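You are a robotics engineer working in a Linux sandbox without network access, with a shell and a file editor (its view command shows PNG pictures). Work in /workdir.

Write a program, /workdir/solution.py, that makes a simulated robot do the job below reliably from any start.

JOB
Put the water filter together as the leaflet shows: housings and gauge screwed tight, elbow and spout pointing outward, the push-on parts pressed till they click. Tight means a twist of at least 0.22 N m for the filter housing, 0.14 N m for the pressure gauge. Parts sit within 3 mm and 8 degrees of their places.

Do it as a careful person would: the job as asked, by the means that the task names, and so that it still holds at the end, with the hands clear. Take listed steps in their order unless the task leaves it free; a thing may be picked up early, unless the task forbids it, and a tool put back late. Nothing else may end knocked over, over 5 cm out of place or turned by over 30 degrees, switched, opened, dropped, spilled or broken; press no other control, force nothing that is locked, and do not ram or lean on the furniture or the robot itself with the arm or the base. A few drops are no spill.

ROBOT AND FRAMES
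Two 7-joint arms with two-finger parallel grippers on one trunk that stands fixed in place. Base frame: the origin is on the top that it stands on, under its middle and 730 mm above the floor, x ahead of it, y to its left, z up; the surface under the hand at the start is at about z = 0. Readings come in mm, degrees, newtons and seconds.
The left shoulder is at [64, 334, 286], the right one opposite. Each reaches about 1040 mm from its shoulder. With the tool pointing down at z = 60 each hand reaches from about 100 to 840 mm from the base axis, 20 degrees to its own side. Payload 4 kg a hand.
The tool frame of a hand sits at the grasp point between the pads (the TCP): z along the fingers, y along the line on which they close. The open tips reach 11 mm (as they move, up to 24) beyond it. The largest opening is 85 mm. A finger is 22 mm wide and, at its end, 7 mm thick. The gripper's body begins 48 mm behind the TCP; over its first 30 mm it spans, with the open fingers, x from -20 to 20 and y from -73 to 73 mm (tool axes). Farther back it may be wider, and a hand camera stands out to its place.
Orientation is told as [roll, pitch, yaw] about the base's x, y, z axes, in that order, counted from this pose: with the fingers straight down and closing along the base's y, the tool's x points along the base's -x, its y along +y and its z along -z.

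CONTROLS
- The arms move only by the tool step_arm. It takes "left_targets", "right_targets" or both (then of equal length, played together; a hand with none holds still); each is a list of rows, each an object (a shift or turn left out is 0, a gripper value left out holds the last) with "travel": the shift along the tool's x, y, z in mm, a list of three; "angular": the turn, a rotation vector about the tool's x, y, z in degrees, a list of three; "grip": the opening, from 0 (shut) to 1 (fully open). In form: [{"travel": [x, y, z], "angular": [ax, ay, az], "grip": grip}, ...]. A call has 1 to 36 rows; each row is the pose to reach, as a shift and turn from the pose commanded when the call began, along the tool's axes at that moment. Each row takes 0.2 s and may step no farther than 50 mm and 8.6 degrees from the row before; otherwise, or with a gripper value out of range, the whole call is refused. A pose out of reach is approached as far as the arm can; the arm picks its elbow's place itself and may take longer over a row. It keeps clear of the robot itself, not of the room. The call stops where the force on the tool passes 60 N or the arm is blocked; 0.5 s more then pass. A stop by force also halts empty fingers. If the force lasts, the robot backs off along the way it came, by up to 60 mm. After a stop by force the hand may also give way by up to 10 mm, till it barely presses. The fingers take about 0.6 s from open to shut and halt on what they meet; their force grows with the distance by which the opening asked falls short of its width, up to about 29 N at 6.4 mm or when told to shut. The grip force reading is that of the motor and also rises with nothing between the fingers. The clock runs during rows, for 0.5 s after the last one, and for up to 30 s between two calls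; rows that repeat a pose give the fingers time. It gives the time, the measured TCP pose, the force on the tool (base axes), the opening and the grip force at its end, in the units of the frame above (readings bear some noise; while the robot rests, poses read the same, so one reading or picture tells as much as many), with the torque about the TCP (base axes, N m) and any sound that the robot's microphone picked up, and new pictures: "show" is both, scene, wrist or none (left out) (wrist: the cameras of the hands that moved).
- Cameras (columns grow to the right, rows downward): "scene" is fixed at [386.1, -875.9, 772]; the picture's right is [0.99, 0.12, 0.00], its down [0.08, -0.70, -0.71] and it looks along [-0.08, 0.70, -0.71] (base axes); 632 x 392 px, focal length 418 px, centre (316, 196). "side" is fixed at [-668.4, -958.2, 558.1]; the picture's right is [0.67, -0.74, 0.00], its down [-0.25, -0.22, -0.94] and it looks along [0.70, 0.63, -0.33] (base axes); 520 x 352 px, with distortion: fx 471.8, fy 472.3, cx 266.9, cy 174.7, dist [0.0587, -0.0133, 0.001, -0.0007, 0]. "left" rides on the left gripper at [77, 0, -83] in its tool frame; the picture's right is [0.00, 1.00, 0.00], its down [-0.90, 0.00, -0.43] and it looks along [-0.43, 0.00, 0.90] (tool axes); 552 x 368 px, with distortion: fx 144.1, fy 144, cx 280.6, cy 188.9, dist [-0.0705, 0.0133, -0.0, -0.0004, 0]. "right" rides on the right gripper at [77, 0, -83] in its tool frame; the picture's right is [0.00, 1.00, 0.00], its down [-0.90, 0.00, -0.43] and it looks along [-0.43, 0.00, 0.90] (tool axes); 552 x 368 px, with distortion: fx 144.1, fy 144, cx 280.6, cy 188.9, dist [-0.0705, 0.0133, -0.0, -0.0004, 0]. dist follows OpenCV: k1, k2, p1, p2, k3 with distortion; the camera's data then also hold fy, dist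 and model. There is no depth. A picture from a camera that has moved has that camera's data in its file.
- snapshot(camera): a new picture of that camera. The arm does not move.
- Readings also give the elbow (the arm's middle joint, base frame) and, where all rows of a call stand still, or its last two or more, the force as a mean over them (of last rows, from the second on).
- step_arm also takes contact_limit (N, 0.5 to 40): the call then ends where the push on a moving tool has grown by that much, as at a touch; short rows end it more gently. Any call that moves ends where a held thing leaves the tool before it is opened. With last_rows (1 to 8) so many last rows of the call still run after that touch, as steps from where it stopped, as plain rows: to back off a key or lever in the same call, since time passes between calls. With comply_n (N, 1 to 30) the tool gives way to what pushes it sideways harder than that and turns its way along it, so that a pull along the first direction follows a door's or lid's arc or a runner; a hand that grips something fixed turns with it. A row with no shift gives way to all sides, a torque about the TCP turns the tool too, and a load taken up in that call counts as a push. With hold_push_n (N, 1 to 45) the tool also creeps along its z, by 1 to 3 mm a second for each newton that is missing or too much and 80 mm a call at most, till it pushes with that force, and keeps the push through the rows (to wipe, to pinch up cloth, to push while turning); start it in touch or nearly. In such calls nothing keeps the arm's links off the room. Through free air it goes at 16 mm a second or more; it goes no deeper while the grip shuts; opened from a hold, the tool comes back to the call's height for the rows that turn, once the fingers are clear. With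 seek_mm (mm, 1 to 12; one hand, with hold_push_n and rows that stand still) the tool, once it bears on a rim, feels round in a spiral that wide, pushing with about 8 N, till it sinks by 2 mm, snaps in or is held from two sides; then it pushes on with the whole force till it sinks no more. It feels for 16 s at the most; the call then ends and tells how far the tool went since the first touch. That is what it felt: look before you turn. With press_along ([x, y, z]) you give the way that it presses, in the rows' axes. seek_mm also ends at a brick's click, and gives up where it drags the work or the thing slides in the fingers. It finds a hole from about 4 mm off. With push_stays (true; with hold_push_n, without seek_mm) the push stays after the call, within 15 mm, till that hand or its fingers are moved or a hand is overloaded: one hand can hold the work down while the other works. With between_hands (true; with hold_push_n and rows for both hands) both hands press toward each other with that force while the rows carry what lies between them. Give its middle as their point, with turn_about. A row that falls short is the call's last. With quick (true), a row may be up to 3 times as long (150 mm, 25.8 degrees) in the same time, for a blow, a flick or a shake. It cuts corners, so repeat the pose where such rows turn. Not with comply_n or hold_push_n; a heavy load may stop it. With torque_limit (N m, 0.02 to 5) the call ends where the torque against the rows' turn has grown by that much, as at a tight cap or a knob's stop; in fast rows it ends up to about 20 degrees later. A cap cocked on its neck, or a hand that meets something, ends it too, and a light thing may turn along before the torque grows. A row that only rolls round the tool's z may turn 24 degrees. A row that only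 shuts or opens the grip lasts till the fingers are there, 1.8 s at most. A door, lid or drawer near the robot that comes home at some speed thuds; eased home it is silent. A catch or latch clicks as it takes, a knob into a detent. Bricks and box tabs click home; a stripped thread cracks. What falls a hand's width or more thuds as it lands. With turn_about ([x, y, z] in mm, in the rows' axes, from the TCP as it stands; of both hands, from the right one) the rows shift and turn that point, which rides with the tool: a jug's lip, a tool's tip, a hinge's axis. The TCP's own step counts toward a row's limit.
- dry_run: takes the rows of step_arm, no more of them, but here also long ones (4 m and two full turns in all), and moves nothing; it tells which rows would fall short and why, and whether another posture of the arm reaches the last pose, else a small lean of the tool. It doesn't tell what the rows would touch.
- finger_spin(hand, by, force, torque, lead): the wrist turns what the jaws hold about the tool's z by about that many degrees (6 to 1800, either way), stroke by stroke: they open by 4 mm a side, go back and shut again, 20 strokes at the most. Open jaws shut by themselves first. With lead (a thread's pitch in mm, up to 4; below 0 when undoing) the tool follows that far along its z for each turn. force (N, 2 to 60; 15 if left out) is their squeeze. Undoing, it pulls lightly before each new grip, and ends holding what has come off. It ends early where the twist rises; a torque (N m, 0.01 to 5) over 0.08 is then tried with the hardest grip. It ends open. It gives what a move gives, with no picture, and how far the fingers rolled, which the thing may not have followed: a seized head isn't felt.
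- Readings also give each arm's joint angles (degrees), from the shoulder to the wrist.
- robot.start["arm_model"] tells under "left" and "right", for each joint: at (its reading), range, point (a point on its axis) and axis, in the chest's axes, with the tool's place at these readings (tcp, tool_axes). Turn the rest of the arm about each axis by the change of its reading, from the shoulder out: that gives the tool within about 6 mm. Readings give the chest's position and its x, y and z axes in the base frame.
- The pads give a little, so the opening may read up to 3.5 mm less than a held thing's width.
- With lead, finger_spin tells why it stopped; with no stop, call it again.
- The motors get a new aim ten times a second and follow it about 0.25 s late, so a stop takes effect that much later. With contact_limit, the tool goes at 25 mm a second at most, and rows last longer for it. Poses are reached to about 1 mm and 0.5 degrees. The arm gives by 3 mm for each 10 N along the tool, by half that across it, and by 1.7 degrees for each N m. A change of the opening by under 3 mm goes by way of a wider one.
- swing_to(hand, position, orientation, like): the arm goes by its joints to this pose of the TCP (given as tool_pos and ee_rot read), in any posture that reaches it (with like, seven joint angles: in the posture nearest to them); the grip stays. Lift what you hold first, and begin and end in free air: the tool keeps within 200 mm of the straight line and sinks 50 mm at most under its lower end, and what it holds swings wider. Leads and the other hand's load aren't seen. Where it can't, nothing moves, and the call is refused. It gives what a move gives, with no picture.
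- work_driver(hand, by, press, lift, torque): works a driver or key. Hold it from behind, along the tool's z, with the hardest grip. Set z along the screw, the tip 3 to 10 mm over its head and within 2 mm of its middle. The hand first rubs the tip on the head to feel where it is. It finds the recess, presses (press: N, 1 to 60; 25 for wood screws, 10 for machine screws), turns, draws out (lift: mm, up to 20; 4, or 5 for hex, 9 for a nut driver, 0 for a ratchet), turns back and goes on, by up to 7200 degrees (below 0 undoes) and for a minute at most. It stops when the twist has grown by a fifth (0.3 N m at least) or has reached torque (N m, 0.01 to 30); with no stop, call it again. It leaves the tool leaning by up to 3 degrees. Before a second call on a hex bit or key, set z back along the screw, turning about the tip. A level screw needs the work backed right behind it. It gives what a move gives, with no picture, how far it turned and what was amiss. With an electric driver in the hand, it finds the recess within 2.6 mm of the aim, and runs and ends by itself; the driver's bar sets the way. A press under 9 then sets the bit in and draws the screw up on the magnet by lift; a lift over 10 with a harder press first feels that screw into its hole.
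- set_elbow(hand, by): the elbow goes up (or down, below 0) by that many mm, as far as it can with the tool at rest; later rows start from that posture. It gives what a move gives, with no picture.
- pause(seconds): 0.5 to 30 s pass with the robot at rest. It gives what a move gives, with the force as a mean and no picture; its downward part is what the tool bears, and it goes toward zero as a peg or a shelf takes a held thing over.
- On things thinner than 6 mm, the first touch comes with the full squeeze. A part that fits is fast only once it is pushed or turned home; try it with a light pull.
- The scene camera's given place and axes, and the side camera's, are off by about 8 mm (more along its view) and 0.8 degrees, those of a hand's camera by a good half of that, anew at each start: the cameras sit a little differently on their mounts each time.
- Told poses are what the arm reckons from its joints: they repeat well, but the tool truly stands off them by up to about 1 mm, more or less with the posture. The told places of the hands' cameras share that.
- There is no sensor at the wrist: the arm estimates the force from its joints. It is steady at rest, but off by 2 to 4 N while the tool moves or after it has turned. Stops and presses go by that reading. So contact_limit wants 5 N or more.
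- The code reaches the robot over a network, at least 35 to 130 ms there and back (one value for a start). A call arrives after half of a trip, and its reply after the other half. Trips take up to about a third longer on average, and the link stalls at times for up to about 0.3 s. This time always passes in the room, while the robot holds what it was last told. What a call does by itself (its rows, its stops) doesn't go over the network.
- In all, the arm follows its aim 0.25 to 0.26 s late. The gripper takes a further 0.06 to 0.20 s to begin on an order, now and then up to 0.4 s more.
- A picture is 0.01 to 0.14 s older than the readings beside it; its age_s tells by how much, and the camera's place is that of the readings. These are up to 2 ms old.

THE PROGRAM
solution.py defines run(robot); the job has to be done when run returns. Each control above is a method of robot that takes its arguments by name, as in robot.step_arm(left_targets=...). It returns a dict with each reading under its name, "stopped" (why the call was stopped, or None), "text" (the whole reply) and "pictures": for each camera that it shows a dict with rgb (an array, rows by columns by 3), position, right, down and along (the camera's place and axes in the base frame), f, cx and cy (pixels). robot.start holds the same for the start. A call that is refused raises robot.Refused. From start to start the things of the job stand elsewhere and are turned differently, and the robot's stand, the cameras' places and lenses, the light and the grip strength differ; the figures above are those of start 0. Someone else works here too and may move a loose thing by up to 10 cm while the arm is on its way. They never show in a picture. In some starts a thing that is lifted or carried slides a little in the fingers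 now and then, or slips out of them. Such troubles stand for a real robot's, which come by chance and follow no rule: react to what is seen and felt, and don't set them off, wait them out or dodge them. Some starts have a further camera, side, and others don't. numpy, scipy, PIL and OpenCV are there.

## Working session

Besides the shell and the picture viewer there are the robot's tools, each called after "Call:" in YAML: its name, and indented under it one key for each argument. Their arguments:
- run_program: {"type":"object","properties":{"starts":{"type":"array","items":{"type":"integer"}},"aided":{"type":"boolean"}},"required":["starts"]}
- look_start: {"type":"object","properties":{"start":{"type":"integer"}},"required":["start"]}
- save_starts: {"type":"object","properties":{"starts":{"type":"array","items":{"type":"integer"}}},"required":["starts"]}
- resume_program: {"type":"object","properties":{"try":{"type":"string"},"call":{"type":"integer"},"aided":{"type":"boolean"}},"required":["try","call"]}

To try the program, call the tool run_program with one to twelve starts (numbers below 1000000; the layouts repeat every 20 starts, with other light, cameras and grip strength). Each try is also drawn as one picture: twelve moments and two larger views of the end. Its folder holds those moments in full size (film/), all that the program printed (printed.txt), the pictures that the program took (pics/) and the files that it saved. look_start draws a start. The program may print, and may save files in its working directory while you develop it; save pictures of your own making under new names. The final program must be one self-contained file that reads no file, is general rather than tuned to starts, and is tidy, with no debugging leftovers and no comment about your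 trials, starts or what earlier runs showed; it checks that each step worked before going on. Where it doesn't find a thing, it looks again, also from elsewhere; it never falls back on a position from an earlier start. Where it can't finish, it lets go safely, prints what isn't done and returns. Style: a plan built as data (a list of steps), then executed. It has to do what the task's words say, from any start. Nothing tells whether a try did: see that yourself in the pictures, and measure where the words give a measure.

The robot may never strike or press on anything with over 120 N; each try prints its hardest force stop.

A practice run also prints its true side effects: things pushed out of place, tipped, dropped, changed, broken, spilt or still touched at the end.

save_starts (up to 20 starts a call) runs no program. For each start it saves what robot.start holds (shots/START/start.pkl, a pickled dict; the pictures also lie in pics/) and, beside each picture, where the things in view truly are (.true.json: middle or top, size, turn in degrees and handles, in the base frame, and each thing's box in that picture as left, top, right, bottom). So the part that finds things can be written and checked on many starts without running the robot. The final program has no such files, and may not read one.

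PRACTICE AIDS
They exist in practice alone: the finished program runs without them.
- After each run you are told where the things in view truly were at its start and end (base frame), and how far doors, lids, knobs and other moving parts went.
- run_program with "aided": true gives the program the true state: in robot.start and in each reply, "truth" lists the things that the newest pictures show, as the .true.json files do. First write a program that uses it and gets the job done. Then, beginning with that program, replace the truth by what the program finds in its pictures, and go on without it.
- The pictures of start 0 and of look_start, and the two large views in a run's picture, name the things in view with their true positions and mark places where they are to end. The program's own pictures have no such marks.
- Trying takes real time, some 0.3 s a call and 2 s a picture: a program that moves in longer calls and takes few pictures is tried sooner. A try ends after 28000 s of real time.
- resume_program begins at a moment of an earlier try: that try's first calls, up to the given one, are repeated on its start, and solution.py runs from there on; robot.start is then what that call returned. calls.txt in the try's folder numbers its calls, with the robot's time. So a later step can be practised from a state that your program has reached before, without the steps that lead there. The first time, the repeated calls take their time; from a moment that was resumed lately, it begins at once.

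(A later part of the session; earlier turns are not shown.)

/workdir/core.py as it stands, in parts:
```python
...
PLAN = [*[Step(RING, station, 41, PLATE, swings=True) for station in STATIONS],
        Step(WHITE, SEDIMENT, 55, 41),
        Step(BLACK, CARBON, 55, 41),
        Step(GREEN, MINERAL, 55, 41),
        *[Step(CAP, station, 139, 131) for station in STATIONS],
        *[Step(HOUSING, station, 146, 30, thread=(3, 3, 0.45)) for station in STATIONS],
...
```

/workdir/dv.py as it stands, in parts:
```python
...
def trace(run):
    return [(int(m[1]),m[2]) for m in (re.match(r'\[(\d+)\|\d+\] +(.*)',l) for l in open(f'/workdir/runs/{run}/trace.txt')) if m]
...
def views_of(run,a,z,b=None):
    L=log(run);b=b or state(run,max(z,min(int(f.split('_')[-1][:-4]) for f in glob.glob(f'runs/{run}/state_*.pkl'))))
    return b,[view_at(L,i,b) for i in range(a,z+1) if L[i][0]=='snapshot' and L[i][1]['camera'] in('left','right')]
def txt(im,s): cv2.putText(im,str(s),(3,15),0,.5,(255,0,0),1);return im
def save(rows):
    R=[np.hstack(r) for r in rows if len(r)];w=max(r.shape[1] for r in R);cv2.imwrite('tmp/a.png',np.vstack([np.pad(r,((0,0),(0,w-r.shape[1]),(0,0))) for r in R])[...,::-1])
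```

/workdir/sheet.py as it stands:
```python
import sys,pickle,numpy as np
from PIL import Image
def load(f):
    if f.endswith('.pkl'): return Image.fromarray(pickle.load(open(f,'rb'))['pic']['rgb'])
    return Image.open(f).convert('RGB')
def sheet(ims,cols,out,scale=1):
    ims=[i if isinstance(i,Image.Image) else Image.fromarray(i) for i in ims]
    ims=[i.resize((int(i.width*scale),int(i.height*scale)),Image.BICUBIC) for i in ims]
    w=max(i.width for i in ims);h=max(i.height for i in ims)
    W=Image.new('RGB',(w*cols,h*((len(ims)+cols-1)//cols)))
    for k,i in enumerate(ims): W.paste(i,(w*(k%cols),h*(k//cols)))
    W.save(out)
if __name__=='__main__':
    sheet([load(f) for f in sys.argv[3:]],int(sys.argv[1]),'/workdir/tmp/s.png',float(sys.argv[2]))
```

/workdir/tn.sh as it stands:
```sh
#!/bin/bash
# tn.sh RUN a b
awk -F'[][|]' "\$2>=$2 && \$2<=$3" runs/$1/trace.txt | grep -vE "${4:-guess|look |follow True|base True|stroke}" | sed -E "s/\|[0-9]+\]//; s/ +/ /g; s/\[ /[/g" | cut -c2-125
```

```bash
cd /workdir && sed -n 1,132p src/20_parts.py; cat slips.py
```

```text
# ---------------------------------------------------------------- the kit

PLATE = 26
SEDIMENT, CARBON, MINERAL = STATIONS = (-85, 30), (0, 30), (85, 30)
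INLET, PRESSURE, MONTH, FLOW, OUTLET = (-116, -46), (-60, -46), (0, -46), (58, -46), (116, -46)

SOCKET = [Cylinder(23, PLATE, 41), Cylinder(6, 41, 55, rims="top")]
BASE = [Block((-139.5, -74.7, 0.5), (139.5, 74.7, 25)),
        Block((-25, -12.5, 25), (25, -1.6, PLATE), top_only=True, solid=False),
        Block((60, -12.5, 25), (110, -1.6, PLATE), top_only=True, solid=False),
        *[Cylinder(23, PLATE, 41, shift(*s)) for s in STATIONS],
        *[Cylinder(6, 41, 55, shift(*s), "top") for s in STATIONS],
        Cylinder(11.1, PLATE, 40, shift(*INLET)), rim(7.5, 40, shift(*INLET)),
        Cylinder(12, PLATE, 27, shift(*PRESSURE), "bottom", sides=False),
        Cylinder(6, PLATE, 33, shift(*MONTH)),
        Block((-11.4, -11.4, PLATE), (11.4, 11.4, 34.9), shift(*FLOW)),
        Block((-8.6, -8.6, PLATE), (8.6, 8.6, 34.9), shift(*FLOW), top_only=True, solid=False),
        Cylinder(10.4, PLATE, 33, shift(*OUTLET), "bottom"), Cylinder(6.2, 34, 52, shift(*OUTLET), "none")]


# The arms' columns and the camera pole with its bracket.
COLUMNS = [Cylinder(50, 0, 650, shift(60, 330)), Cylinder(50, 0, 650, shift(60, -330))]
BRACKET = Ledge((-75, -27, 80), (72, 27, 108))
FIXTURES = [*COLUMNS, Cylinder(46, 0, 85), BRACKET, Cylinder(16, 0, 650, shift(z=85) @ turn(y=-20))]


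@dataclass(frozen=True, eq=False)
class Kind:
    name: str
    radius: float
    height: float
    width: float            # between the fingers
    grip: float             # the height of the finger tips above its underside
    face: tuple             # what shows from above: colour, inner and outer radius, height
    shapes: list
    flank: str = None       # the colour of its side, where that tells it from others
    period: int = 0         # the turn after which it looks the same; 0 if it is round
    arm: tuple = None       # what stands out along its x: colour, from where to where, height


def cartridge(colour, flank):
    shapes = [Cylinder(17.4, 0, 83, rims="bottom"), Cylinder(18, 83, 90), Cylinder(5.7, 90, 97.5, rims="top")]
    return Kind(colour + " cartridge", 18, 98, 36, 70, ("white", 9, 18, 90), shapes, flank)


RING = Kind("sealing ring", 28, 4, 56, -2, ("cord", 24, 28, 2), [Hoop(26.3, 1.9)])
WHITE, BLACK, GREEN = cartridge("white", "cream"), cartridge("black", "black"), cartridge("green", "green")
CAP = Kind("centering cap", 21.5, 15, 43, 5, ("blue", 0, 21.5, 15), [rim(21.3, 14.8)])
HOUSING = Kind("filter housing", 28, 124, 56, 104, ("white", 0, 27, 124),
               [Cylinder(25.4, 104, 124, rims="top", sides=False), Cylinder(27, 14, 104, rims="none", solid=False),
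                rim(24.2, 14)])
COLLAR = Kind("spout collar", 18, 8, 36, 1.5, ("black", 11, 18, 8), [Cylinder(17.7, 0, 8), rim(11, 8)])
VALVE = Kind("valve", 11.3, 32, 16, 13, ("brass", 0, 9, 16),
             [Block((-8, -8, 0), (8, 8, 20)), Cylinder(3, 20, 30.5, rims="top")], period=90)
SCREEN = Kind("inlet screen", 7, 24, 14, 17, ("white", 0, 7, 24), [Cylinder(6.9, 0, 24)])
MARKER = Kind("month marker", 17, 14, 34, 4, ("yellow", 0, 17, 14), [Cylinder(16.7, 0.8, 14)])
GAUGE = Kind("pressure gauge", 18, 28, 36, 15, ("white", 0, 16.5, 28), [rim(17, 28)])
KNOB = Kind("valve knob", 14.5, 18, 29, 5, ("red", 0, 14, 18), [Cylinder(13.8, 2, 18)])
ELBOW = Kind("inlet elbow", 15.5, 40, 31, 16, ("grey", 0, 14, 40),
             [Cylinder(15.4, 0, 38.7, rims="bottom"), rim(12.7, 40), Cylinder(6.9, 29, 33.2, shift(z=31) @ turn(y=90)),
              Cylinder(6.2, 15, 29, shift(z=31) @ turn(y=90), "none")], period=360, arm=("blue", 29, 34, 31))
SPOUT = Kind("spout", 13, 139, 21, 114, ("chrome", 0, 10, 139),
             [Cylinder(12.6, 0, 21, rims="bottom"), Cylinder(10.3, 21, 139.4, rims="top"),
              Cylinder(3.8, 10, 64, shift(z=131) @ turn(y=90), "none"),
              Cylinder(3.8, 0, 17, shift(63, 0, 131) @ turn(y=150), "top")],
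             period=360, arm=("chrome", 18, 68, 131))
HANDLE = Kind("middle socket", 23, 29, 46, 3, ("grey", 6, 23, 15), SOCKET)      # by which the base is slid

# In the order in which they are looked for: those that are hard to mistake come first.
KINDS = HOUSING, CAP, GREEN, BLACK, WHITE, RING, MARKER, KNOB, GAUGE, ELBOW, COLLAR, SPOUT, SCREEN, VALVE
RACK_TOP = 17       # the rings come on the bars of a rack


@dataclass(eq=False)
class Part:
    kind: Kind
    pose: np.ndarray

    def lying(self):
        return tilt(self.pose) > 25

    def middle(self):
        return carry(self.pose, self.kind.height / 2 * UP)

    def footprint(self):
        return self.bulk() if self.lying() else self.bulk()[:1]

    def bulk(self):
        """Standing shapes that enclose it."""
        kind = self.kind
        if self.lying():
            ends = carry(self.pose, np.outer(np.linspace(0.1, 0.9, 5), kind.height * UP))
            return [Cylinder(kind.radius, -kind.radius, kind.radius, shift(*point)) for point in ends]
        shapes = [Cylinder(kind.radius, 0, kind.height, self.pose)]
        if kind.arm:
            shapes.append(Block((0, -7, kind.height - 20), (kind.arm[2] + 2, 7, kind.height - 2), self.pose))
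        return shapes


@dataclass(frozen=True, eq=False)
class Step:
    """One part goes on.  Heights are those of its underside."""
    kind: Kind
    port: tuple
    mouth: float            # where it first meets what it goes on
    seat: float             # where it is home
    swings: bool = False    # it tips between the pads at the lightest touch
    clicks: bool = False
    frail: bool = False     # what it goes on unlatches at a small strain
    yaw: float = 0          # on the base, for a part that is not round
    thread: tuple = None    # pitch, turns, and the twist in N m at which to stop

    def pose(self, base, height=None):
        return base @ shift(*self.port, self.seat if height is None else height) @ turn(z=self.yaw)


PLAN = [*[Step(RING, station, 41, PLATE, swings=True) for station in STATIONS],
        Step(WHITE, SEDIMENT, 55, 41),
        Step(BLACK, CARBON, 55, 41),
        Step(GREEN, MINERAL, 55, 41),
        *[Step(CAP, station, 139, 131) for station in STATIONS],
        *[Step(HOUSING, station, 146, 30, thread=(3, 3, 0.45)) for station in STATIONS],
        Step(COLLAR, OUTLET, 34, PLATE),
        Step(VALVE, FLOW, 35, PLATE, clicks=True),
        Step(SCREEN, INLET, 40, PLATE),
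        Step(GAUGE, PRESSURE, 40, 29, thread=(1.5, 4, 0.3)),
        Step(MARKER, MONTH, 34, PLATE, clicks=True),
        Step(KNOB, FLOW, 57, 46, clicks=True, frail=True),
        Step(ELBOW, INLET, 50, PLATE, clicks=True, yaw=180),
        Step(SPOUT, OUTLET, 54, 34, clicks=True)]


from dv import *
import os
tot=0
for d in sorted(sum([glob.glob(f'runs/{a}*') for a in sys.argv[1:]],[])):
    run=os.path.basename(d)
    try: T=trace(run)
    except Exception: continue
    picks=0;L=None;out=[]
    for n,s in T:
        if s.startswith('on '): picks+=1
        if s.startswith('CHOOSE'): cur=s
        if 'not in the fingers' in s:
            L=L or log(run);h='left' if 'left' in cur else 'right';name=s.split('the ')[1].split(' is')[0]
            j=n
            while not(L[j][0]=='snapshot'): j-=1
            fin=set()
            for e in L[n+3:n+40]:
                for t in e[2].get('truth') or []:
                    if t['name']==name and t['tilt']>5: fin={(tuple(t['centre']),t['tilt'])}
            out.append(f"\n    pick{picks} {name} call+{n-j} {L[n][0]} dt {L[n][2]['clock']-L[j+1][2]['clock']:.1f} from {L[j+1][2][h+'_tool_pos']} at {L[n][2][h+'_tool_pos']} {L[n][2].get('heard')} -> {fin}")
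    tot+=picks
    print(run[:3]+'_'+run[9:],picks,*out[:3],end='\n' if out else '; ')
print(tot)
```

```bash
cd /workdir && ./tn.sh 035_start99 155 700 | head -70; echo; ./tn.sh 035_start95 180 640 | head -50; echo;  ./tn.sh 035_start84 125 290
```

```text
155 TROUBLE the black cartridge is not in the fingers
159 SEARCH black cartridge 1 [('cartridge', 321, 728, 18, 90)]
159 STEP 4 black cartridge real 620
159 CHOOSE 4 black cartridge (321, 728, 18, 90) ('left', 'lean', -55, 'tw', 0, 'yaw', 0) via [490. -190. 0. 0.]
171 load [-0.5 0. 0. 0. -0. -0. ] sup 0.60 0.70 [-0.4 0.2 -1.2 0. 1.3 0. ]
176 stood ('cartridge', 490, -189, 48, 0)
176 CHOOSE 4 black cartridge (490, -190, 49, 0) ('right', 'lean', 0, 'tw', 0, 'yaw', -290) via None
193 load [-6.2 0.1 4.4 -0. 5.5 -0. ] sup 0.49 0.70 [1.3 -0.1 -3.9 0. -5.5 0. ]
195 load [0.1 0.1 0. 0. -0. 0. ] sup 0.68 0.67 [0.3 -0.1 -0.6 0. -0.1 0. ]
198 press 7 [283.2 162.3 59.7] -> [283.4 162.7 59.5] 
273 peck 25 caught 59.5 found [-1.6 -2.3] []
275 press 7 [281.7 160.1 45.5] -> [282.2 161.3 45.4] 
386 peck 37 caught 45.4 found [0.8 0.1] []
386 TROUBLE the black cartridge does not go on
393 load [0.5 0.1 -0. -0. 0. -0. ] sup 0.54 0.74 [-0.7 0.1 -0. 0. -4.2 0. ]
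397 stood ('cartridge', 499, 49, 53, 0)
398 STEP 4 black cartridge real 1045
398 CHOOSE 4 black cartridge (500, 50, 49, 0) ('right', 'lean', 0, 'tw', 0, 'yaw', 0) via None
409 TROUBLE the black cartridge is not in the fingers
424 SEARCH black cartridge 4 [('cartridge', 385, 178, 18, 90)]
424 STEP 4 black cartridge real 1100
424 CHOOSE 4 black cartridge (385, 178, 18, 90) ('left', 'lean', -78, 'tw', 0, 'yaw', 0) via [490. -190. 0. 0.]
441 load [-1.1 -0.5 -0. -0. -0. -0. ] sup 0.65 0.71 [-1.1 0.7 -0.4 0. 1.2 0. ]
446 stood ('cartridge', 490, -191, 49, 0)
446 CHOOSE 4 black cartridge (490, -190, 49, 0) ('right', 'lean', 0, 'tw', 0, 'yaw', -290) via None
463 load [-6.2 0. 4. -0. 5.3 -0. ] sup 0.52 0.73 [1. -0. -3.6 0. -5.3 0. ]
465 load [0. 0. 0. 0. -0. -0.] sup 0.67 0.68 [0.4 -0.1 -0.9 0. -0.2 0. ]
468 press 7 [283. 162. 59.4] -> [283.3 162.6 59.3] 
543 peck 25 caught 59.3 found [-1.3 -1.9] []
545 press 7 [282.5 161.5 45.2] -> [282.6 161.7 45.1] 
656 peck 37 caught 45.1 found [1.1 -0.1] []
656 TROUBLE the black cartridge does not go on
663 load [0.2 0.4 -0. -0. 0. 0. ] sup 0.53 0.71 [-0.5 -0. -0.7 0. -4.3 0. ]
667 stood ('cartridge', 500, 50, 53, 0)
668 STEP 4 black cartridge real 1454
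668 CHOOSE 4 black cartridge (500, 50, 49, 0) ('right', 'lean', 0, 'tw', 0, 'yaw', 0) via None
670 LOST [('centering cap', array([386.7, 147.7, 0. , 0. ]))] sup 0.20 like 1.00
681 SEARCH centering cap 4 [('cap', 455, 165, 8, 0)]
681 CHOOSE 4 black cartridge (500, 50, 49, 0) ('right', 'lean', 0, 'tw', 0, 'yaw', 0) via None
692 TROUBLE the black cartridge is not in the fingers

181 ease 1 z 36.5
183 press 7 [333.6 488. 29.9] -> [333.6 488.1 29.8] 
183 on [333.6 488.1 29.8] []
184 press 3 [333.6 488.1 29.8] -> [333.6 488. 29.8] 
187 seated [-0.7 -0.5 -0.2 -0.7 1.6 0. ] sup 0.87 0.71 []
191 STEP 3 white cartridge real 1013
191 CHOOSE 3 white cartridge (444, 985, 49, 0) ('left', 'lean', -22, 'tw', 0, 'yaw', -300) via None
202 load [1.7 -0.7 -0. 0. 0.1 0. ] sup 0.54 0.62 [1.2 0.8 2.3 0. -0.1 0. ]
204 load [0.2 -0.2 -0. 0. 0.1 -0. ] sup 0.59 0.64 [-0.6 0.3 2.4 0. 0. 0. ]
207 press 7 [333.3 658.4 44.9] -> [333.3 658.9 44.8] 
318 peck 37 caught 44.8 found [1.6 0. ] []
318 TROUBLE the white cartridge does not go on
325 load [0.3 -0.2 0. -0. -0. -0. ] sup 0.65 0.74 [-1.3 0.4 3.4 0. 1.6 0. ]
329 stood ('cartridge', 150, 711, 53, 0)
330 STEP 3 white cartridge real 1206
330 CHOOSE 3 white cartridge (150, 710, 49, 0) ('left', 'lean', 0, 'tw', 0, 'yaw', 0) via None
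341 load [0.1 -0.9 0. 0. -0. 0. ] sup 0.61 0.64 [0.6 0.9 -0.9 0. 0.3 0. ]
343 load [2.3 0. 0. 0. -0. -0. ] sup 0.54 0.57 [2.4 -0.1 -0. 0. 0.4 0. ]
345 load [0.4 -0. 0. 0. -0. 0. ] sup 0.58 0.58 [0.3 0. -0.1 0. 0.3 0. ]
348 press 7 [333.5 658.8 45.8] -> [333.5 658.9 45.7] 
459 peck 37 caught 45.7 found [0.9 -0.8] []
459 TROUBLE the white cartridge does not go on
466 load [0.3 -0.1 0. 0. -0. -0. ] sup 0.57 0.71 [-1.2 0.1 3.5 0. 1. 0. ]
470 stood ('cartridge', 110, 650, 54, 0)
471 STEP 3 white cartridge real 1366
471 CHOOSE 3 white cartridge (110, 650, 49, 0) ('left', 'lean', 0, 'tw', 0, 'yaw', 0) via None
482 load [-0. -0.6 0. -0. -0. 0. ] sup 0.59 0.65 [0.8 0.5 -1.1 0. 0.3 0. ]
484 load [0.1 -0.1 0. -0. -0. 0. ] sup 0.58 0.62 [0.9 0. -1. 0. -0. 0. ]
487 press 7 [332.7 657.4 40.9] -> [332.9 657.7 40.8] 
487 on [332.9 657.7 40.8] []
488 press 3 [332.9 657.7 40.8] -> [332.8 657.6 40.9] 
491 seated [-1.1 0.3 1.2 0. 0. 0. ] sup 0.57 0.40 []
495 STEP 4 black cartridge real 1398
495 CHOOSE 4 black cartridge (398, 791, 49, 0) ('left', 'lean', 0, 'tw', 0, 'yaw', -310) via None
506 load [-6.4 -1.4 -3. 0. 6.4 -0. ] sup 0.25 0.47 [2.4 1.4 3.5 0. -6.4 0. ]
508 load [0.3 -0.4 -0. -0. 0. 0. ] sup 0.49 0.54 [-1.7 0.2 3.9 0. 0.6 0. ]
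511 press 7 [335. 573.2 60.5] -> [335. 573.3 60.4] 
622 peck 37 caught 60.4 found [2.1 -1.8] []
622 TROUBLE the black cartridge does not go on
629 load [-0.5 -0. -0. -0. 0. -0. ] sup 0.48 0.63 [-3.1 -0.2 5.3 0. -0.4 0. ]
633 stood ('cartridge', 110, 651, 55, 0)
634 STEP 4 black cartridge real 1534
634 CHOOSE 4 black cartridge (110, 650, 49, 0) ('left', 'lean', 0, 'tw', 0, 'yaw', 0) via None

127 press 7 [615.8 -160. 40.7] -> [616.1 -159.9 40.7] 
127 on [616.1 -159.9 40.7] []
128 press 3 [616.1 -159.9 40.7] -> [616.2 -159.8 40.7] 
131 seated [-0.3 -0.5 1.8 0. 0. 0. ] sup 0.56 0.55 []
135 STEP 4 black cartridge real 542
135 CHOOSE 4 black cartridge (483, -529, 49, 0) ('right', 'lean', 4, 'tw', 0, 'yaw', -30) via None
147 load [-6.3 -0.5 5.2 -0. 6.1 -0. ] sup 0.51 0.72 [2. 0.5 -4.7 0. -6.1 0. ]
149 load [0.1 -0. 0. -0. 0. 0. ] sup 0.71 0.72 [1. 0. -2. 0. -0.4 0. ]
152 press 7 [531.3 -157.2 60.2] -> [531.9 -156.7 60.7] 
263 peck 37 caught 60.7 found [2.4 -2.1] []
263 TROUBLE the black cartridge does not go on
270 load [-1.4 0.1 0. -0. 0. 0. ] sup 0.60 0.71 [1. -0.1 -3.7 0. -2.1 0. ]
274 stood ('cartridge', 291, -59, 54, 0)
275 STEP 4 black cartridge real 747
275 CHOOSE 4 black cartridge (290, -60, 49, 0) ('right', 'lean', 0, 'tw', 0, 'yaw', 0) via None
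286 load [1. 0.3 -0. -0. 0. -0. ] sup 0.54 0.68 [2.6 -0.1 -4. 0. -5.2 0. ]
288 load [0.2 -0.1 -0. 0. -0. -0. ] sup 0.60 0.59 [-0.1 0.1 0.6 0. 0.2 0. ]
```

View /workdir/runs/035_start87/film.png

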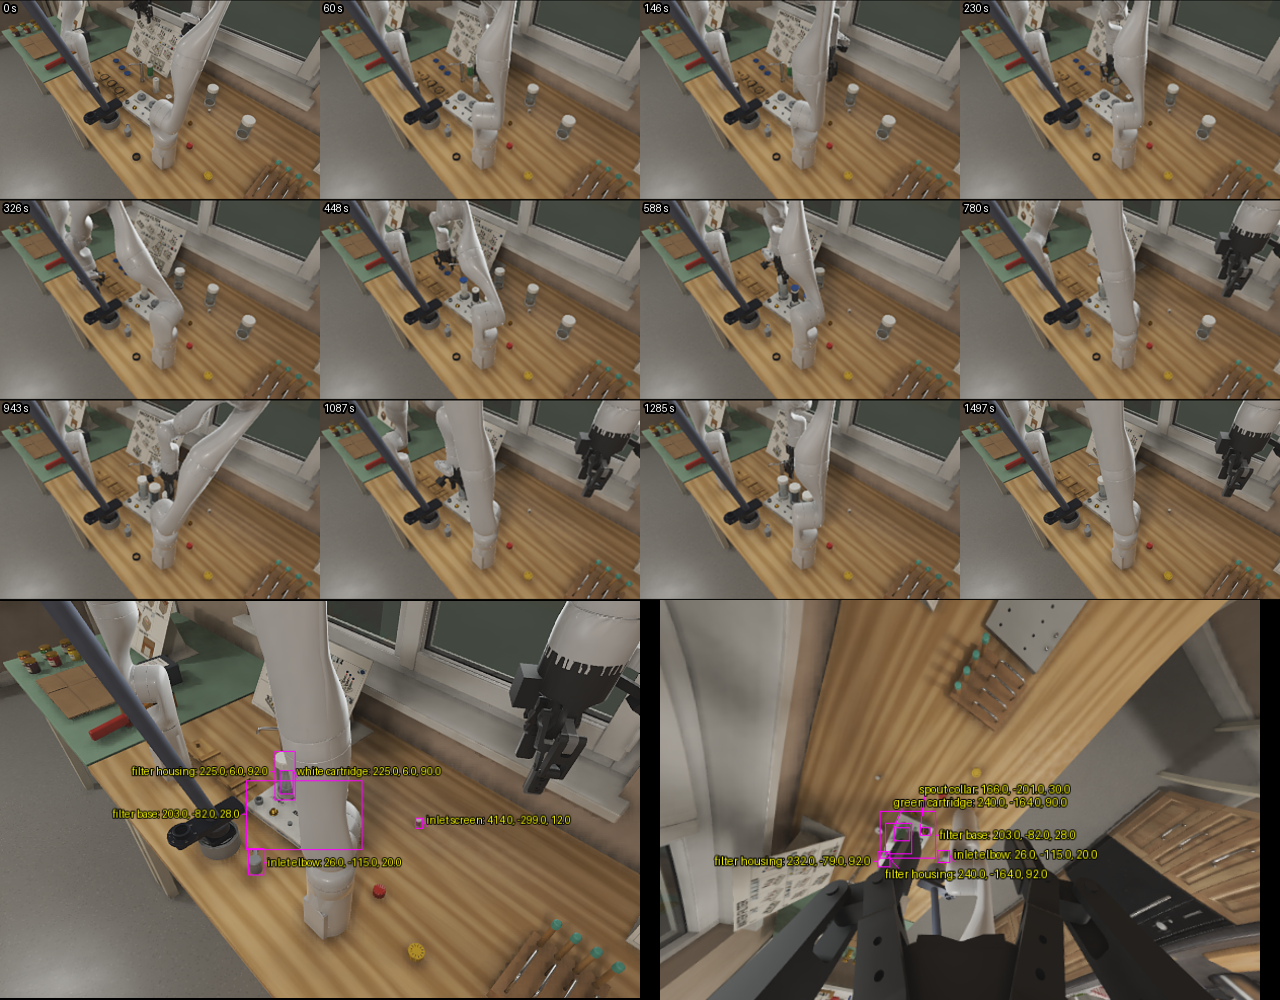

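```bash
cd /workdir && cat > t30.py <<'E'
from dv import *
b,V=views_of('035_start87',595,640)
print([v.i for v in V])
V=[v for v in V if v.i not in(600,)]
save([[txt(v.rgb.copy(),v.i) for v in V[i:i+3]] for i in (1,4,7)])
E
python3 t30.py; ./tn.sh 035_start87 598 670 "follow"
```

```text
[595, 599, 600, 602, 605, 609, 613, 615, 617, 623, 628, 632, 636]
598 TROUBLE the valve is not in the fingers
602 guess 1 [('0.44', 245, -233, 8, 90), ('0.19', 240, -230, 16, 0)]
613 guess 3 [('0.20', 245, -233, 7, 92), ('0.14', 248, -235, 16, 0), ('0.12', 135, -494, 8, 90)]
613 guess 4 [('0.20', 245, -233, 7, 91), ('0.18', 242, -230, 16, 0)]
615 look [410. -200. 241.2 -0.2]
615 guess 5 [('0.21', 242, -230, 16, 0), ('0.21', 245, -233, 7, 91)]
617 look [100. -140.3 241.4 180. ]
617 guess 6 [('0.28', 242, -230, 16, 0), ('0.20', 245, -233, 7, 91)]
623 look [290.3 -499.6 241.2 -89.7]
623 guess 7 [('0.28', 242, -230, 16, 0), ('0.21', 245, -233, 7, 91)]
628 look [460.4 -120.2 241.6 45. ]
628 guess 8 [('0.25', 242, -230, 16, 0), ('0.21', 245, -233, 7, 91)]
632 look [410. -490. 240.9 -44.8]
632 guess 9 [('0.24', 242, -230, 16, 0), ('0.21', 245, -233, 7, 91)]
636 look [199.9 160.5 241.1 90.2]
636 guess 10 [('0.24', 242, -230, 16, 0), ('0.21', 245, -233, 7, 91), ('0.12', 677, 190, 16, 0)]
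641 look [219.4 -499.8 241.2 -135.1]
641 guess 11 [('0.24', 242, -230, 16, 0), ('0.21', 245, -233, 7, 91), ('0.12', 677, 190, 16, 0)]
646 look [169.8 120.5 240.5 135. ]
646 guess 12 [('0.24', 242, -230, 16, 0), ('0.21', 245, -233, 7, 91), ('0.12', 677, 190, 16, 0)]
650 look [419.7 -470.4 240.9 44.9]
650 guess 13 [('0.24', 242, -230, 16, 0), ('0.21', 245, -233, 7, 91), ('0.12', 677, 190, 16, 0)]
654 look [440.4 0.1 241. 45. ]
654 guess 14 [('0.23', 242, -230, 16, 0), ('0.21', 245, -233, 7, 91), ('0.12', 677, 190, 16, 0)]
658 look [450. -350.4 241.2 45. ]
658 guess 15 [('0.21', 244, -229, 16, 0), ('0.21', 245, -233, 7, 91), ('0.12', 677, 190, 16, 0)]
664 look [249.9 -460.3 241.5 180. ]
664 guess 16 [('0.21', 244, -229, 16, 0), ('0.21', 245, -233, 7, 91), ('0.12', 677, 190, 16, 0)]
669 look [379.3 220.1 241.4 45. ]
669 SEARCH valve 17 []
669 STEP 13 valve real 1816
670 guess 1 [('0.26', 621, 142, 16, 0)]
670 guess 1 [('0.26', 621, 142, 16, 0)]
```

View /workdir/tmp/a.png

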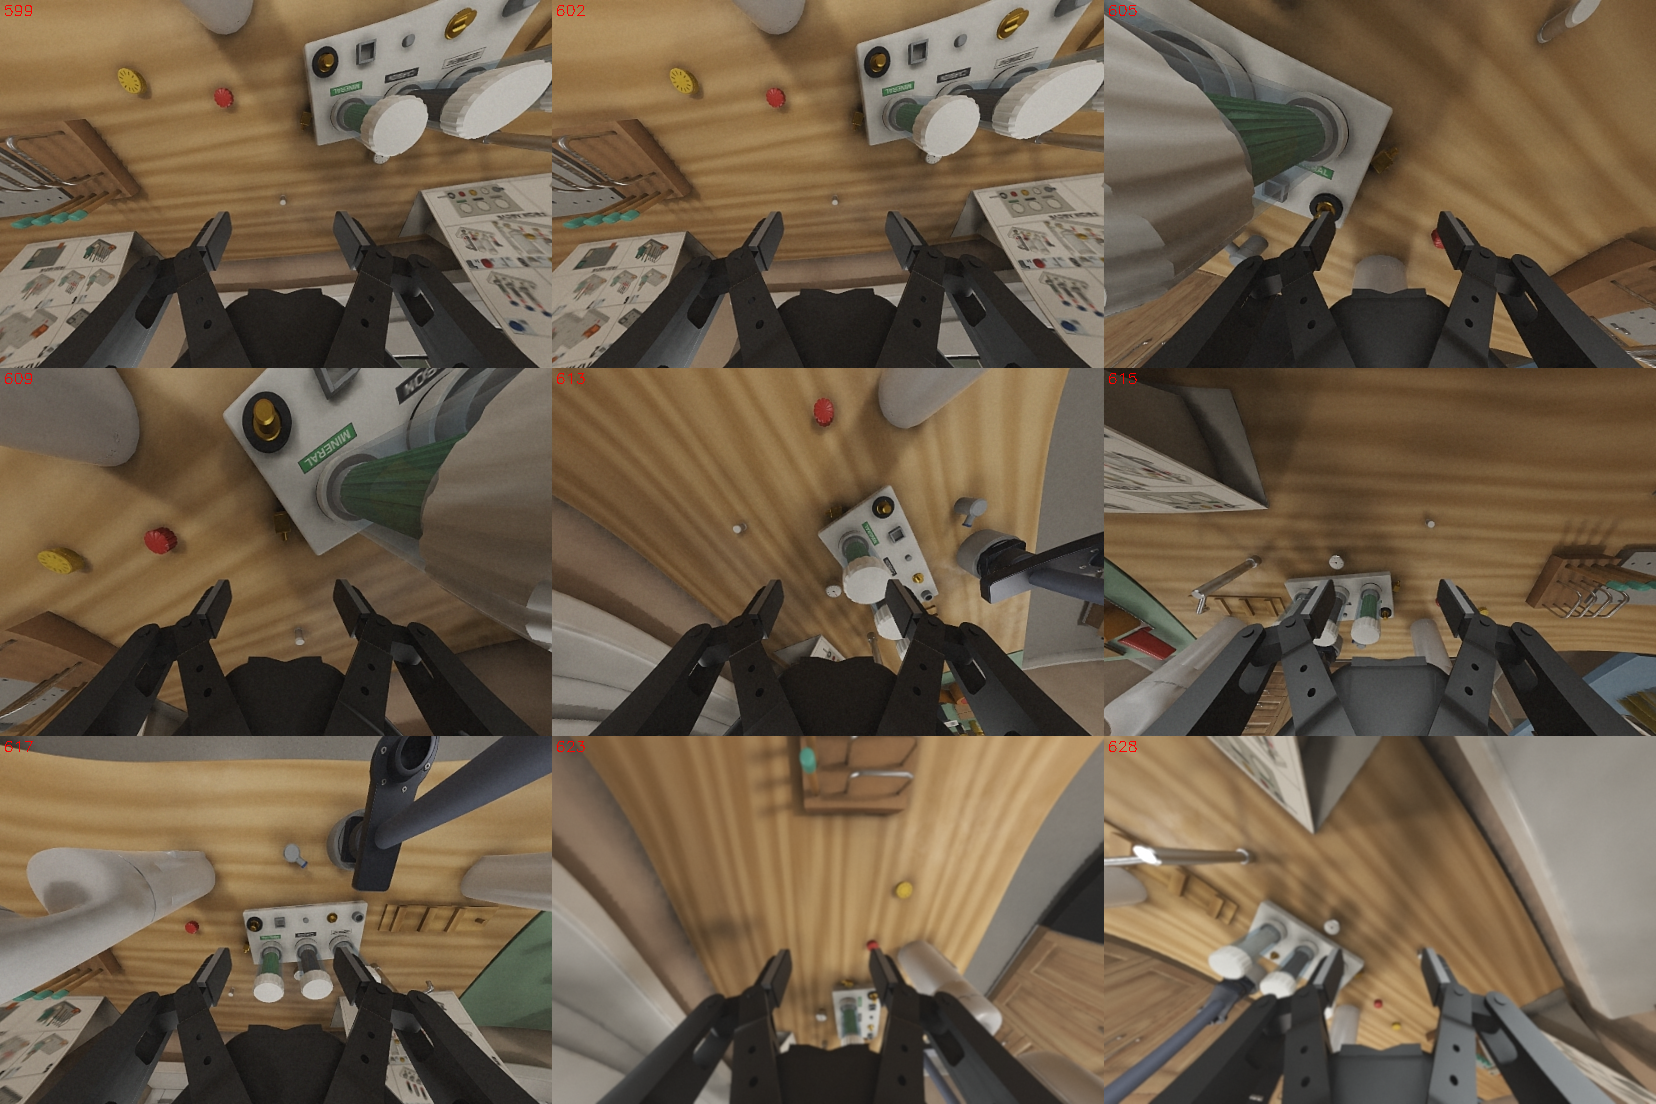

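```bash
cd /workdir && cat > t31.py <<'E'
from dv import *
rows=[]
for run,ids in (('035_start99',(185,193)),('035_start84',(141,147)),('035_start95',(197,202)),('035_start95',(501,506))):
    b,V=views_of(run,ids[0]-3,ids[1])
    print([v.i for v in V])
    rows.append([txt(cv2.resize(v.rgb[130:330,180:380],None,fx=2,fy=2,interpolation=2),f'{run} {v.i}') for v in V[-2:]])
save([rows[0]+rows[1],rows[2]+rows[3]])
E
python3 t31.py; for s in 89 86 87 92 95 97 98 99 84 94 81 83; do echo "== $s"; awk '/STEP/{k=$4" "$5; first=1} / load/{if(first){split($0,a,/[][]/); n=split(a[4],p," "); if (p[3]!=0 && k!="sealing ring") print $1,k,a[4],a[5]}; first=0}' runs/035_start$s/trace.txt | tr -s ' '; done
```

```text
[183, 185, 188, 193]
[139, 142, 147]
[195, 198, 202]
[499, 502, 506]
== 89
[247|403] centering cap 0.7 -0.4 0.7 -0. 2.2 -0. sup 0.76 0.96 
[275|440] centering cap 0.7 -0.3 0.2 -0. 4.7 -0. sup 0.66 0.88 
[586|1165] filter housing -3.1 -0.5 0.1 0. 0. -0. sup 0.66 0.75 
== 86
[460|785] filter housing -0.2 0.1 0.1 -0. -0.1 -0. sup 0.71 0.80 
== 87
[265|491] centering cap 0.1 -0.2 0.5 -0. 2.6 -0. sup 0.62 0.91 
== 92
[234|385] centering cap -0.3 -0.4 0.5 0. 3. -0. sup 0.74 0.98 
[257|410] centering cap -0.1 -0.4 0.7 0. 2.8 -0. sup 0.69 0.98 
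[282|437] centering cap 1.2 -0.4 0.9 0. 2.8 0. sup 0.59 0.96 
[738|1177] month marker 4.1 -0.3 2.6 -0. -1.4 -0. sup 0.56 0.77 
== 95
[506|728] black cartridge -6.4 -1.4 -3. 0. 6.4 -0. sup 0.25 0.47 
[694|919] centering cap -0.3 -0.6 -0.4 -0. 3. -0. sup 0.56 0.89 
[1207|1701] month marker 3.4 -0.7 2.2 -0. -0.8 0. sup 0.52 0.74 
== 97
[335|585] centering cap 0.2 -0.6 0.1 -0. 3.4 0. sup 0.67 0.91 
[363|626] centering cap 1.3 -0.3 -0.3 0. 4.5 -0. sup 0.50 0.81 
[831|1370] month marker 1.4 -0.3 2.3 -0. -5.3 0. sup 0.63 0.86 
== 98
== 99
== 84
[147|270] black cartridge -6.3 -0.5 5.2 -0. 6.1 -0. sup 0.51 0.72 
[358|493] centering cap -0.5 -0.2 -0.1 -0. 2.5 0. sup 0.69 0.89 
== 94
[269|419] centering cap 0.6 0.1 0.8 -0. 1.7 -0. sup 0.72 0.93 
[423|689] filter housing -0. 0.5 0.1 -0. -0.1 -0. sup 0.66 0.71 
== 81
[231|380] centering cap 0.1 -0.3 0.1 -0. 2.3 -0. sup 0.67 0.91 
[259|418] centering cap 1.2 -0.3 -0.5 0. 4.4 0. sup 0.58 0.82 
== 83
[235|432] centering cap 0.5 -0.4 0.9 0. 2. 0. sup 0.72 0.93 
[418|740] filter housing -0.1 0.1 0.1 0. -0.1 -0. sup 0.68 0.75 
```

View /workdir/tmp/a.png

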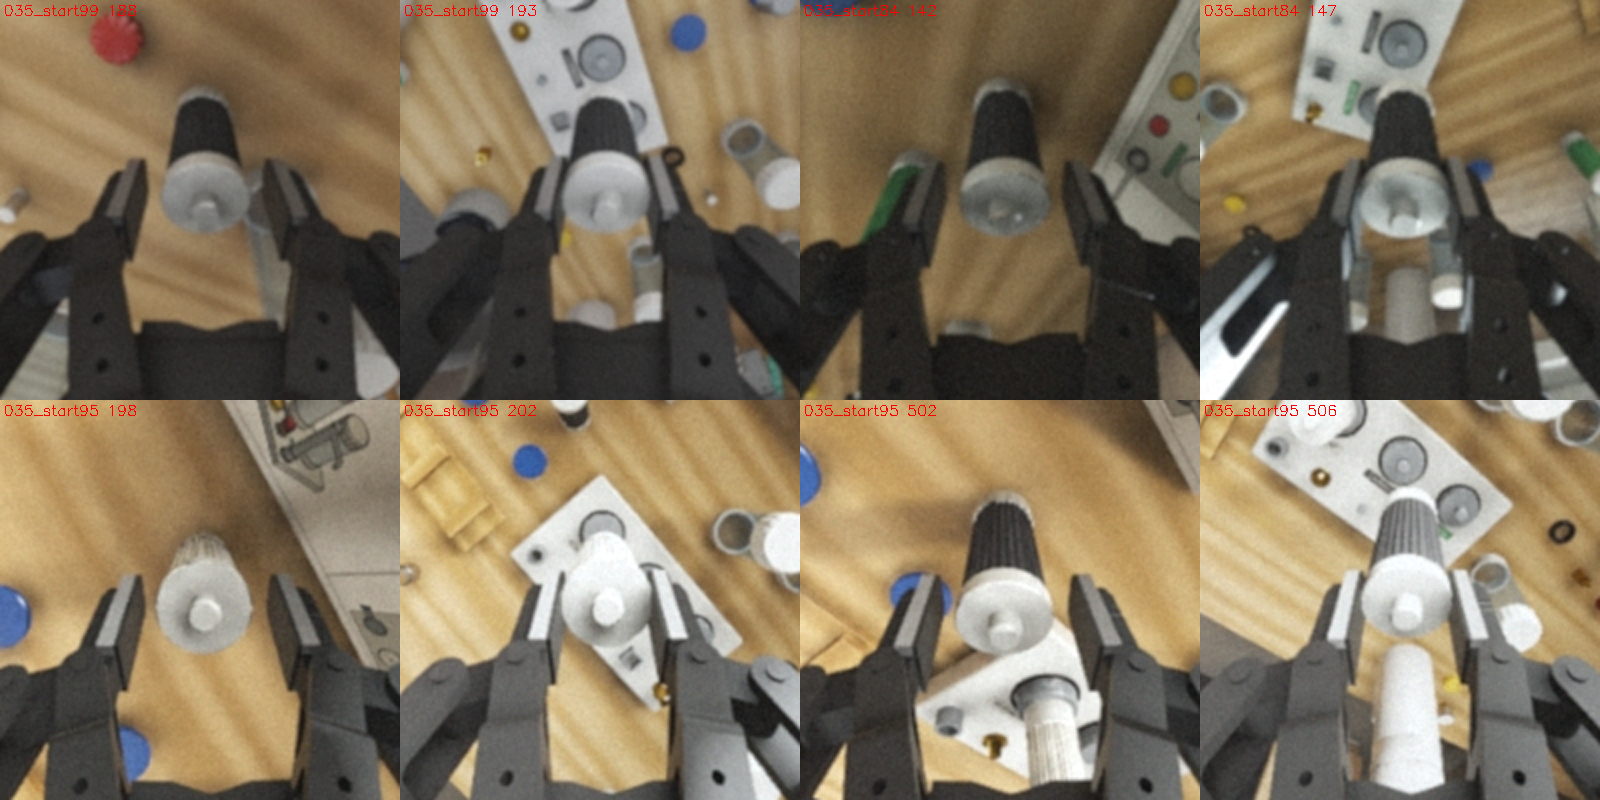

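```bash
cd /workdir && cat > t32.py <<'E'
from dv import *
import os,collections
on=collections.defaultdict(list);caught=collections.defaultdict(list)
for d in sorted(glob.glob('runs/03[0-9]_*')+glob.glob('runs/02[5-9]_*')):
    run=os.path.basename(d)
    try: T=trace(run)
    except Exception: continue
    dz=0
    for n,s in T:
        if s.startswith('CHOOSE'): i=int(s.split()[1]);nm=s.split()[2:4];dz=0;st=PLAN[i]
        if s.startswith('load'): dz+=float(s.split('[')[1].split(']')[0].split()[2])
        if s.startswith(('on ','peck')) and nm[0]==st.kind.name.split()[0]:
            rest=st.seat+(st.thread[0]*st.thread[1] if st.thread else 5*st.frail);k=st.kind.name.split()[-1]+' %d'%(st.mouth-rest)
            if s.startswith('on '): on[k].append((round(float(s.split('[')[1].split(']')[0].split()[2])-dz-rest,1),run[1:3]+'_'+run[9:],n))
            else: caught[k].append(round(float(s.split()[3])-dz-rest,1))
for k in on:
    a=np.array([x[0] for x in on[k]]);m=np.median(a)
    print(k,len(a),'med',m,'min',a.min(),[x for x in on[k] if x[0]>m+1.5],'\n    caught',sorted(caught[k]))
E
python3 t32.py; sed -n '/^def align/,/^def fit(/p' src/30_vision.py
```

```text
ring 15 120 med 3.1 min 0.0 [(5.5, '25_50', 99), (4.9, '25_65', 82), (6.3, '25_65', 143), (5.6, '30_54', 100), (6.3, '30_65', 159), (5.3, '30_65', 189), (5.0, '34_50', 92), (5.3, '34_65', 85), (6.1, '34_65', 146), (5.3, '34_69', 253), (5.6, '34_71', 105), (5.4, '35_84', 102), (5.2, '35_87', 115), (5.0, '35_94', 106)] 
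    caught [5.1, 6.5, 6.5, 6.6, 6.8, 7.7, 8.5, 9.5, 10.8, 10.9, 11.0, 11.2, 12.4, 12.7, 12.7, 13.2, 13.7, 14.2, 15.8]
cartridge 14 111 med 0.0 min -0.5 [(2.1, '30_50', 132), (2.7, '34_65', 275), (1.7, '35_95', 650)] 
    caught [0.0, 0.1, 3.8, 4.5, 4.7, 13.7, 13.8, 13.9, 13.9, 14.1, 14.3, 14.5, 22.4]
cap 8 107 med 0.1 min -0.8 [(2.4, '35_94', 227)] 
    caught [6.4, 7.1, 7.3, 7.5, 7.7, 8.0, 8.2, 8.5, 10.4]
housing 107 100 med 0.2 min -0.8 [(6.0, '25_50', 357), (2.7, '25_50', 406), (2.1, '25_67', 792), (1.8, '30_44', 325), (2.0, '30_48', 617), (2.3, '30_50', 287), (6.0, '30_50', 634), (1.8, '30_55', 654), (1.9, '30_65', 506), (1.8, '34_46', 498), (1.9, '34_46', 549), (2.5, '34_48', 421), (2.9, '34_48', 472), (2.4, '34_62', 402), (2.3, '35_84', 476), (1.8, '35_86', 465), (2.4, '35_87', 294), (2.1, '35_89', 613), (1.9, '35_92', 444), (2.1, '35_97', 392), (2.1, '35_98', 462)] 
    caught [5.4, 6.9, 7.3, 8.1]
collar 8 33 med -0.4 min -1.3 [] 
    caught [4.3, 5.4, 5.6, 6.3, 6.5, 6.8, 7.1, 7.1, 7.5, 7.5, 7.6, 7.6]
valve 9 29 med 0.1 min -0.7 [(1.7, '30_48', 984), (2.7, '30_65', 612)] 
    caught [4.8, 7.8, 8.3, 8.6, 8.8, 8.9, 9.8, 10.0]
screen 14 29 med -0.2 min -0.6 [] 
    caught [4.2, 6.5, 13.4, 13.7]
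gauge 5 28 med -0.2 min -0.7 [(2.1, '34_58', 1122)] 
    caught [4.7, 5.2]
marker 8 28 med -0.05 min -2.3 [(1.5, '34_62', 1056)] 
    caught [3.8, 5.1, 7.1, 7.8, 7.8, 7.9, 8.0, 8.1, 8.4]
knob 6 44 med -1.5 min -2.3 [] 
    caught [3.6, 3.9, 4.3, 4.8, 5.2, 5.2, 5.4, 5.4, 5.9, 6.0, 6.0, 6.0, 6.1, 6.1, 6.2, 6.4, 6.7]
elbow 24 27 med 0.1 min -0.9 [(2.8, '30_50', 1082)] 
    caught [3.5, 5.5, 9.7, 13.1, 13.1, 13.5, 13.6, 13.7, 13.8, 13.9, 13.9, 14.1, 23.6]
spout 20 25 med 0.5 min -0.3 [] 
    caught [0.8, 11.8, 19.1]
def align(views, shapes, placed, spread, reaches, others=(), start=None):
    """Finds the numbers p for which the model, at placed(p, view) in each camera's frame, lies on edges.

    spread tells how far each number may be from 0.  Returns p and the share of the outline that edges bear out.
    """
    spread = np.asarray(spread, float)
    free = np.flatnonzero(spread)
    p = np.zeros(len(spread)) if start is None else np.array(start, float)
    for reach in reaches:
        errors, slopes, weights = [], [], []
        for view in views:
            now = placed(p, view)
            points, tangents = visible_outline(view, shapes, now, others)
            if len(points) < 5:
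                continue
            found, normal, weight = find_edges(view, carry(now, points), tangents @ now[:3, :3].T, reach)
            poses = [now] + [placed(p + 0.02 * np.eye(len(p))[i], view) for i in free]
            off = ((view.pixels(np.array([carry(pose, points) for pose in poses])) - found) * normal).sum(2)
            errors.append(off[0])
            slopes.append((off[1:] - off[0]).T / 0.02)
            weights.append(weight)
        if not errors:
            return p, 0.0
        errors, slopes, weights = np.concatenate(errors), np.vstack(slopes), np.concatenate(weights)
        step, prior = np.zeros(len(free)), spread[free] ** -2
        for k in range(10):
            w = 0.3 * weights / (max(0.4, 0.5 * reach * 0.7 ** k) ** 2 + (errors + slopes @ step) ** 2)
            step = -np.linalg.solve(slopes.T @ (slopes * w[:, None]) + np.diag(prior),
                                    slopes.T @ (w * errors) + prior * p[free])
        p[free] += step
    return p, float(np.mean(np.sqrt(weights) * np.exp(-((errors + slopes @ step) / 0.9) ** 2)))


def fit(views, shapes, pose, spread, reaches=(4, 3, 2, 2), others=()):
```

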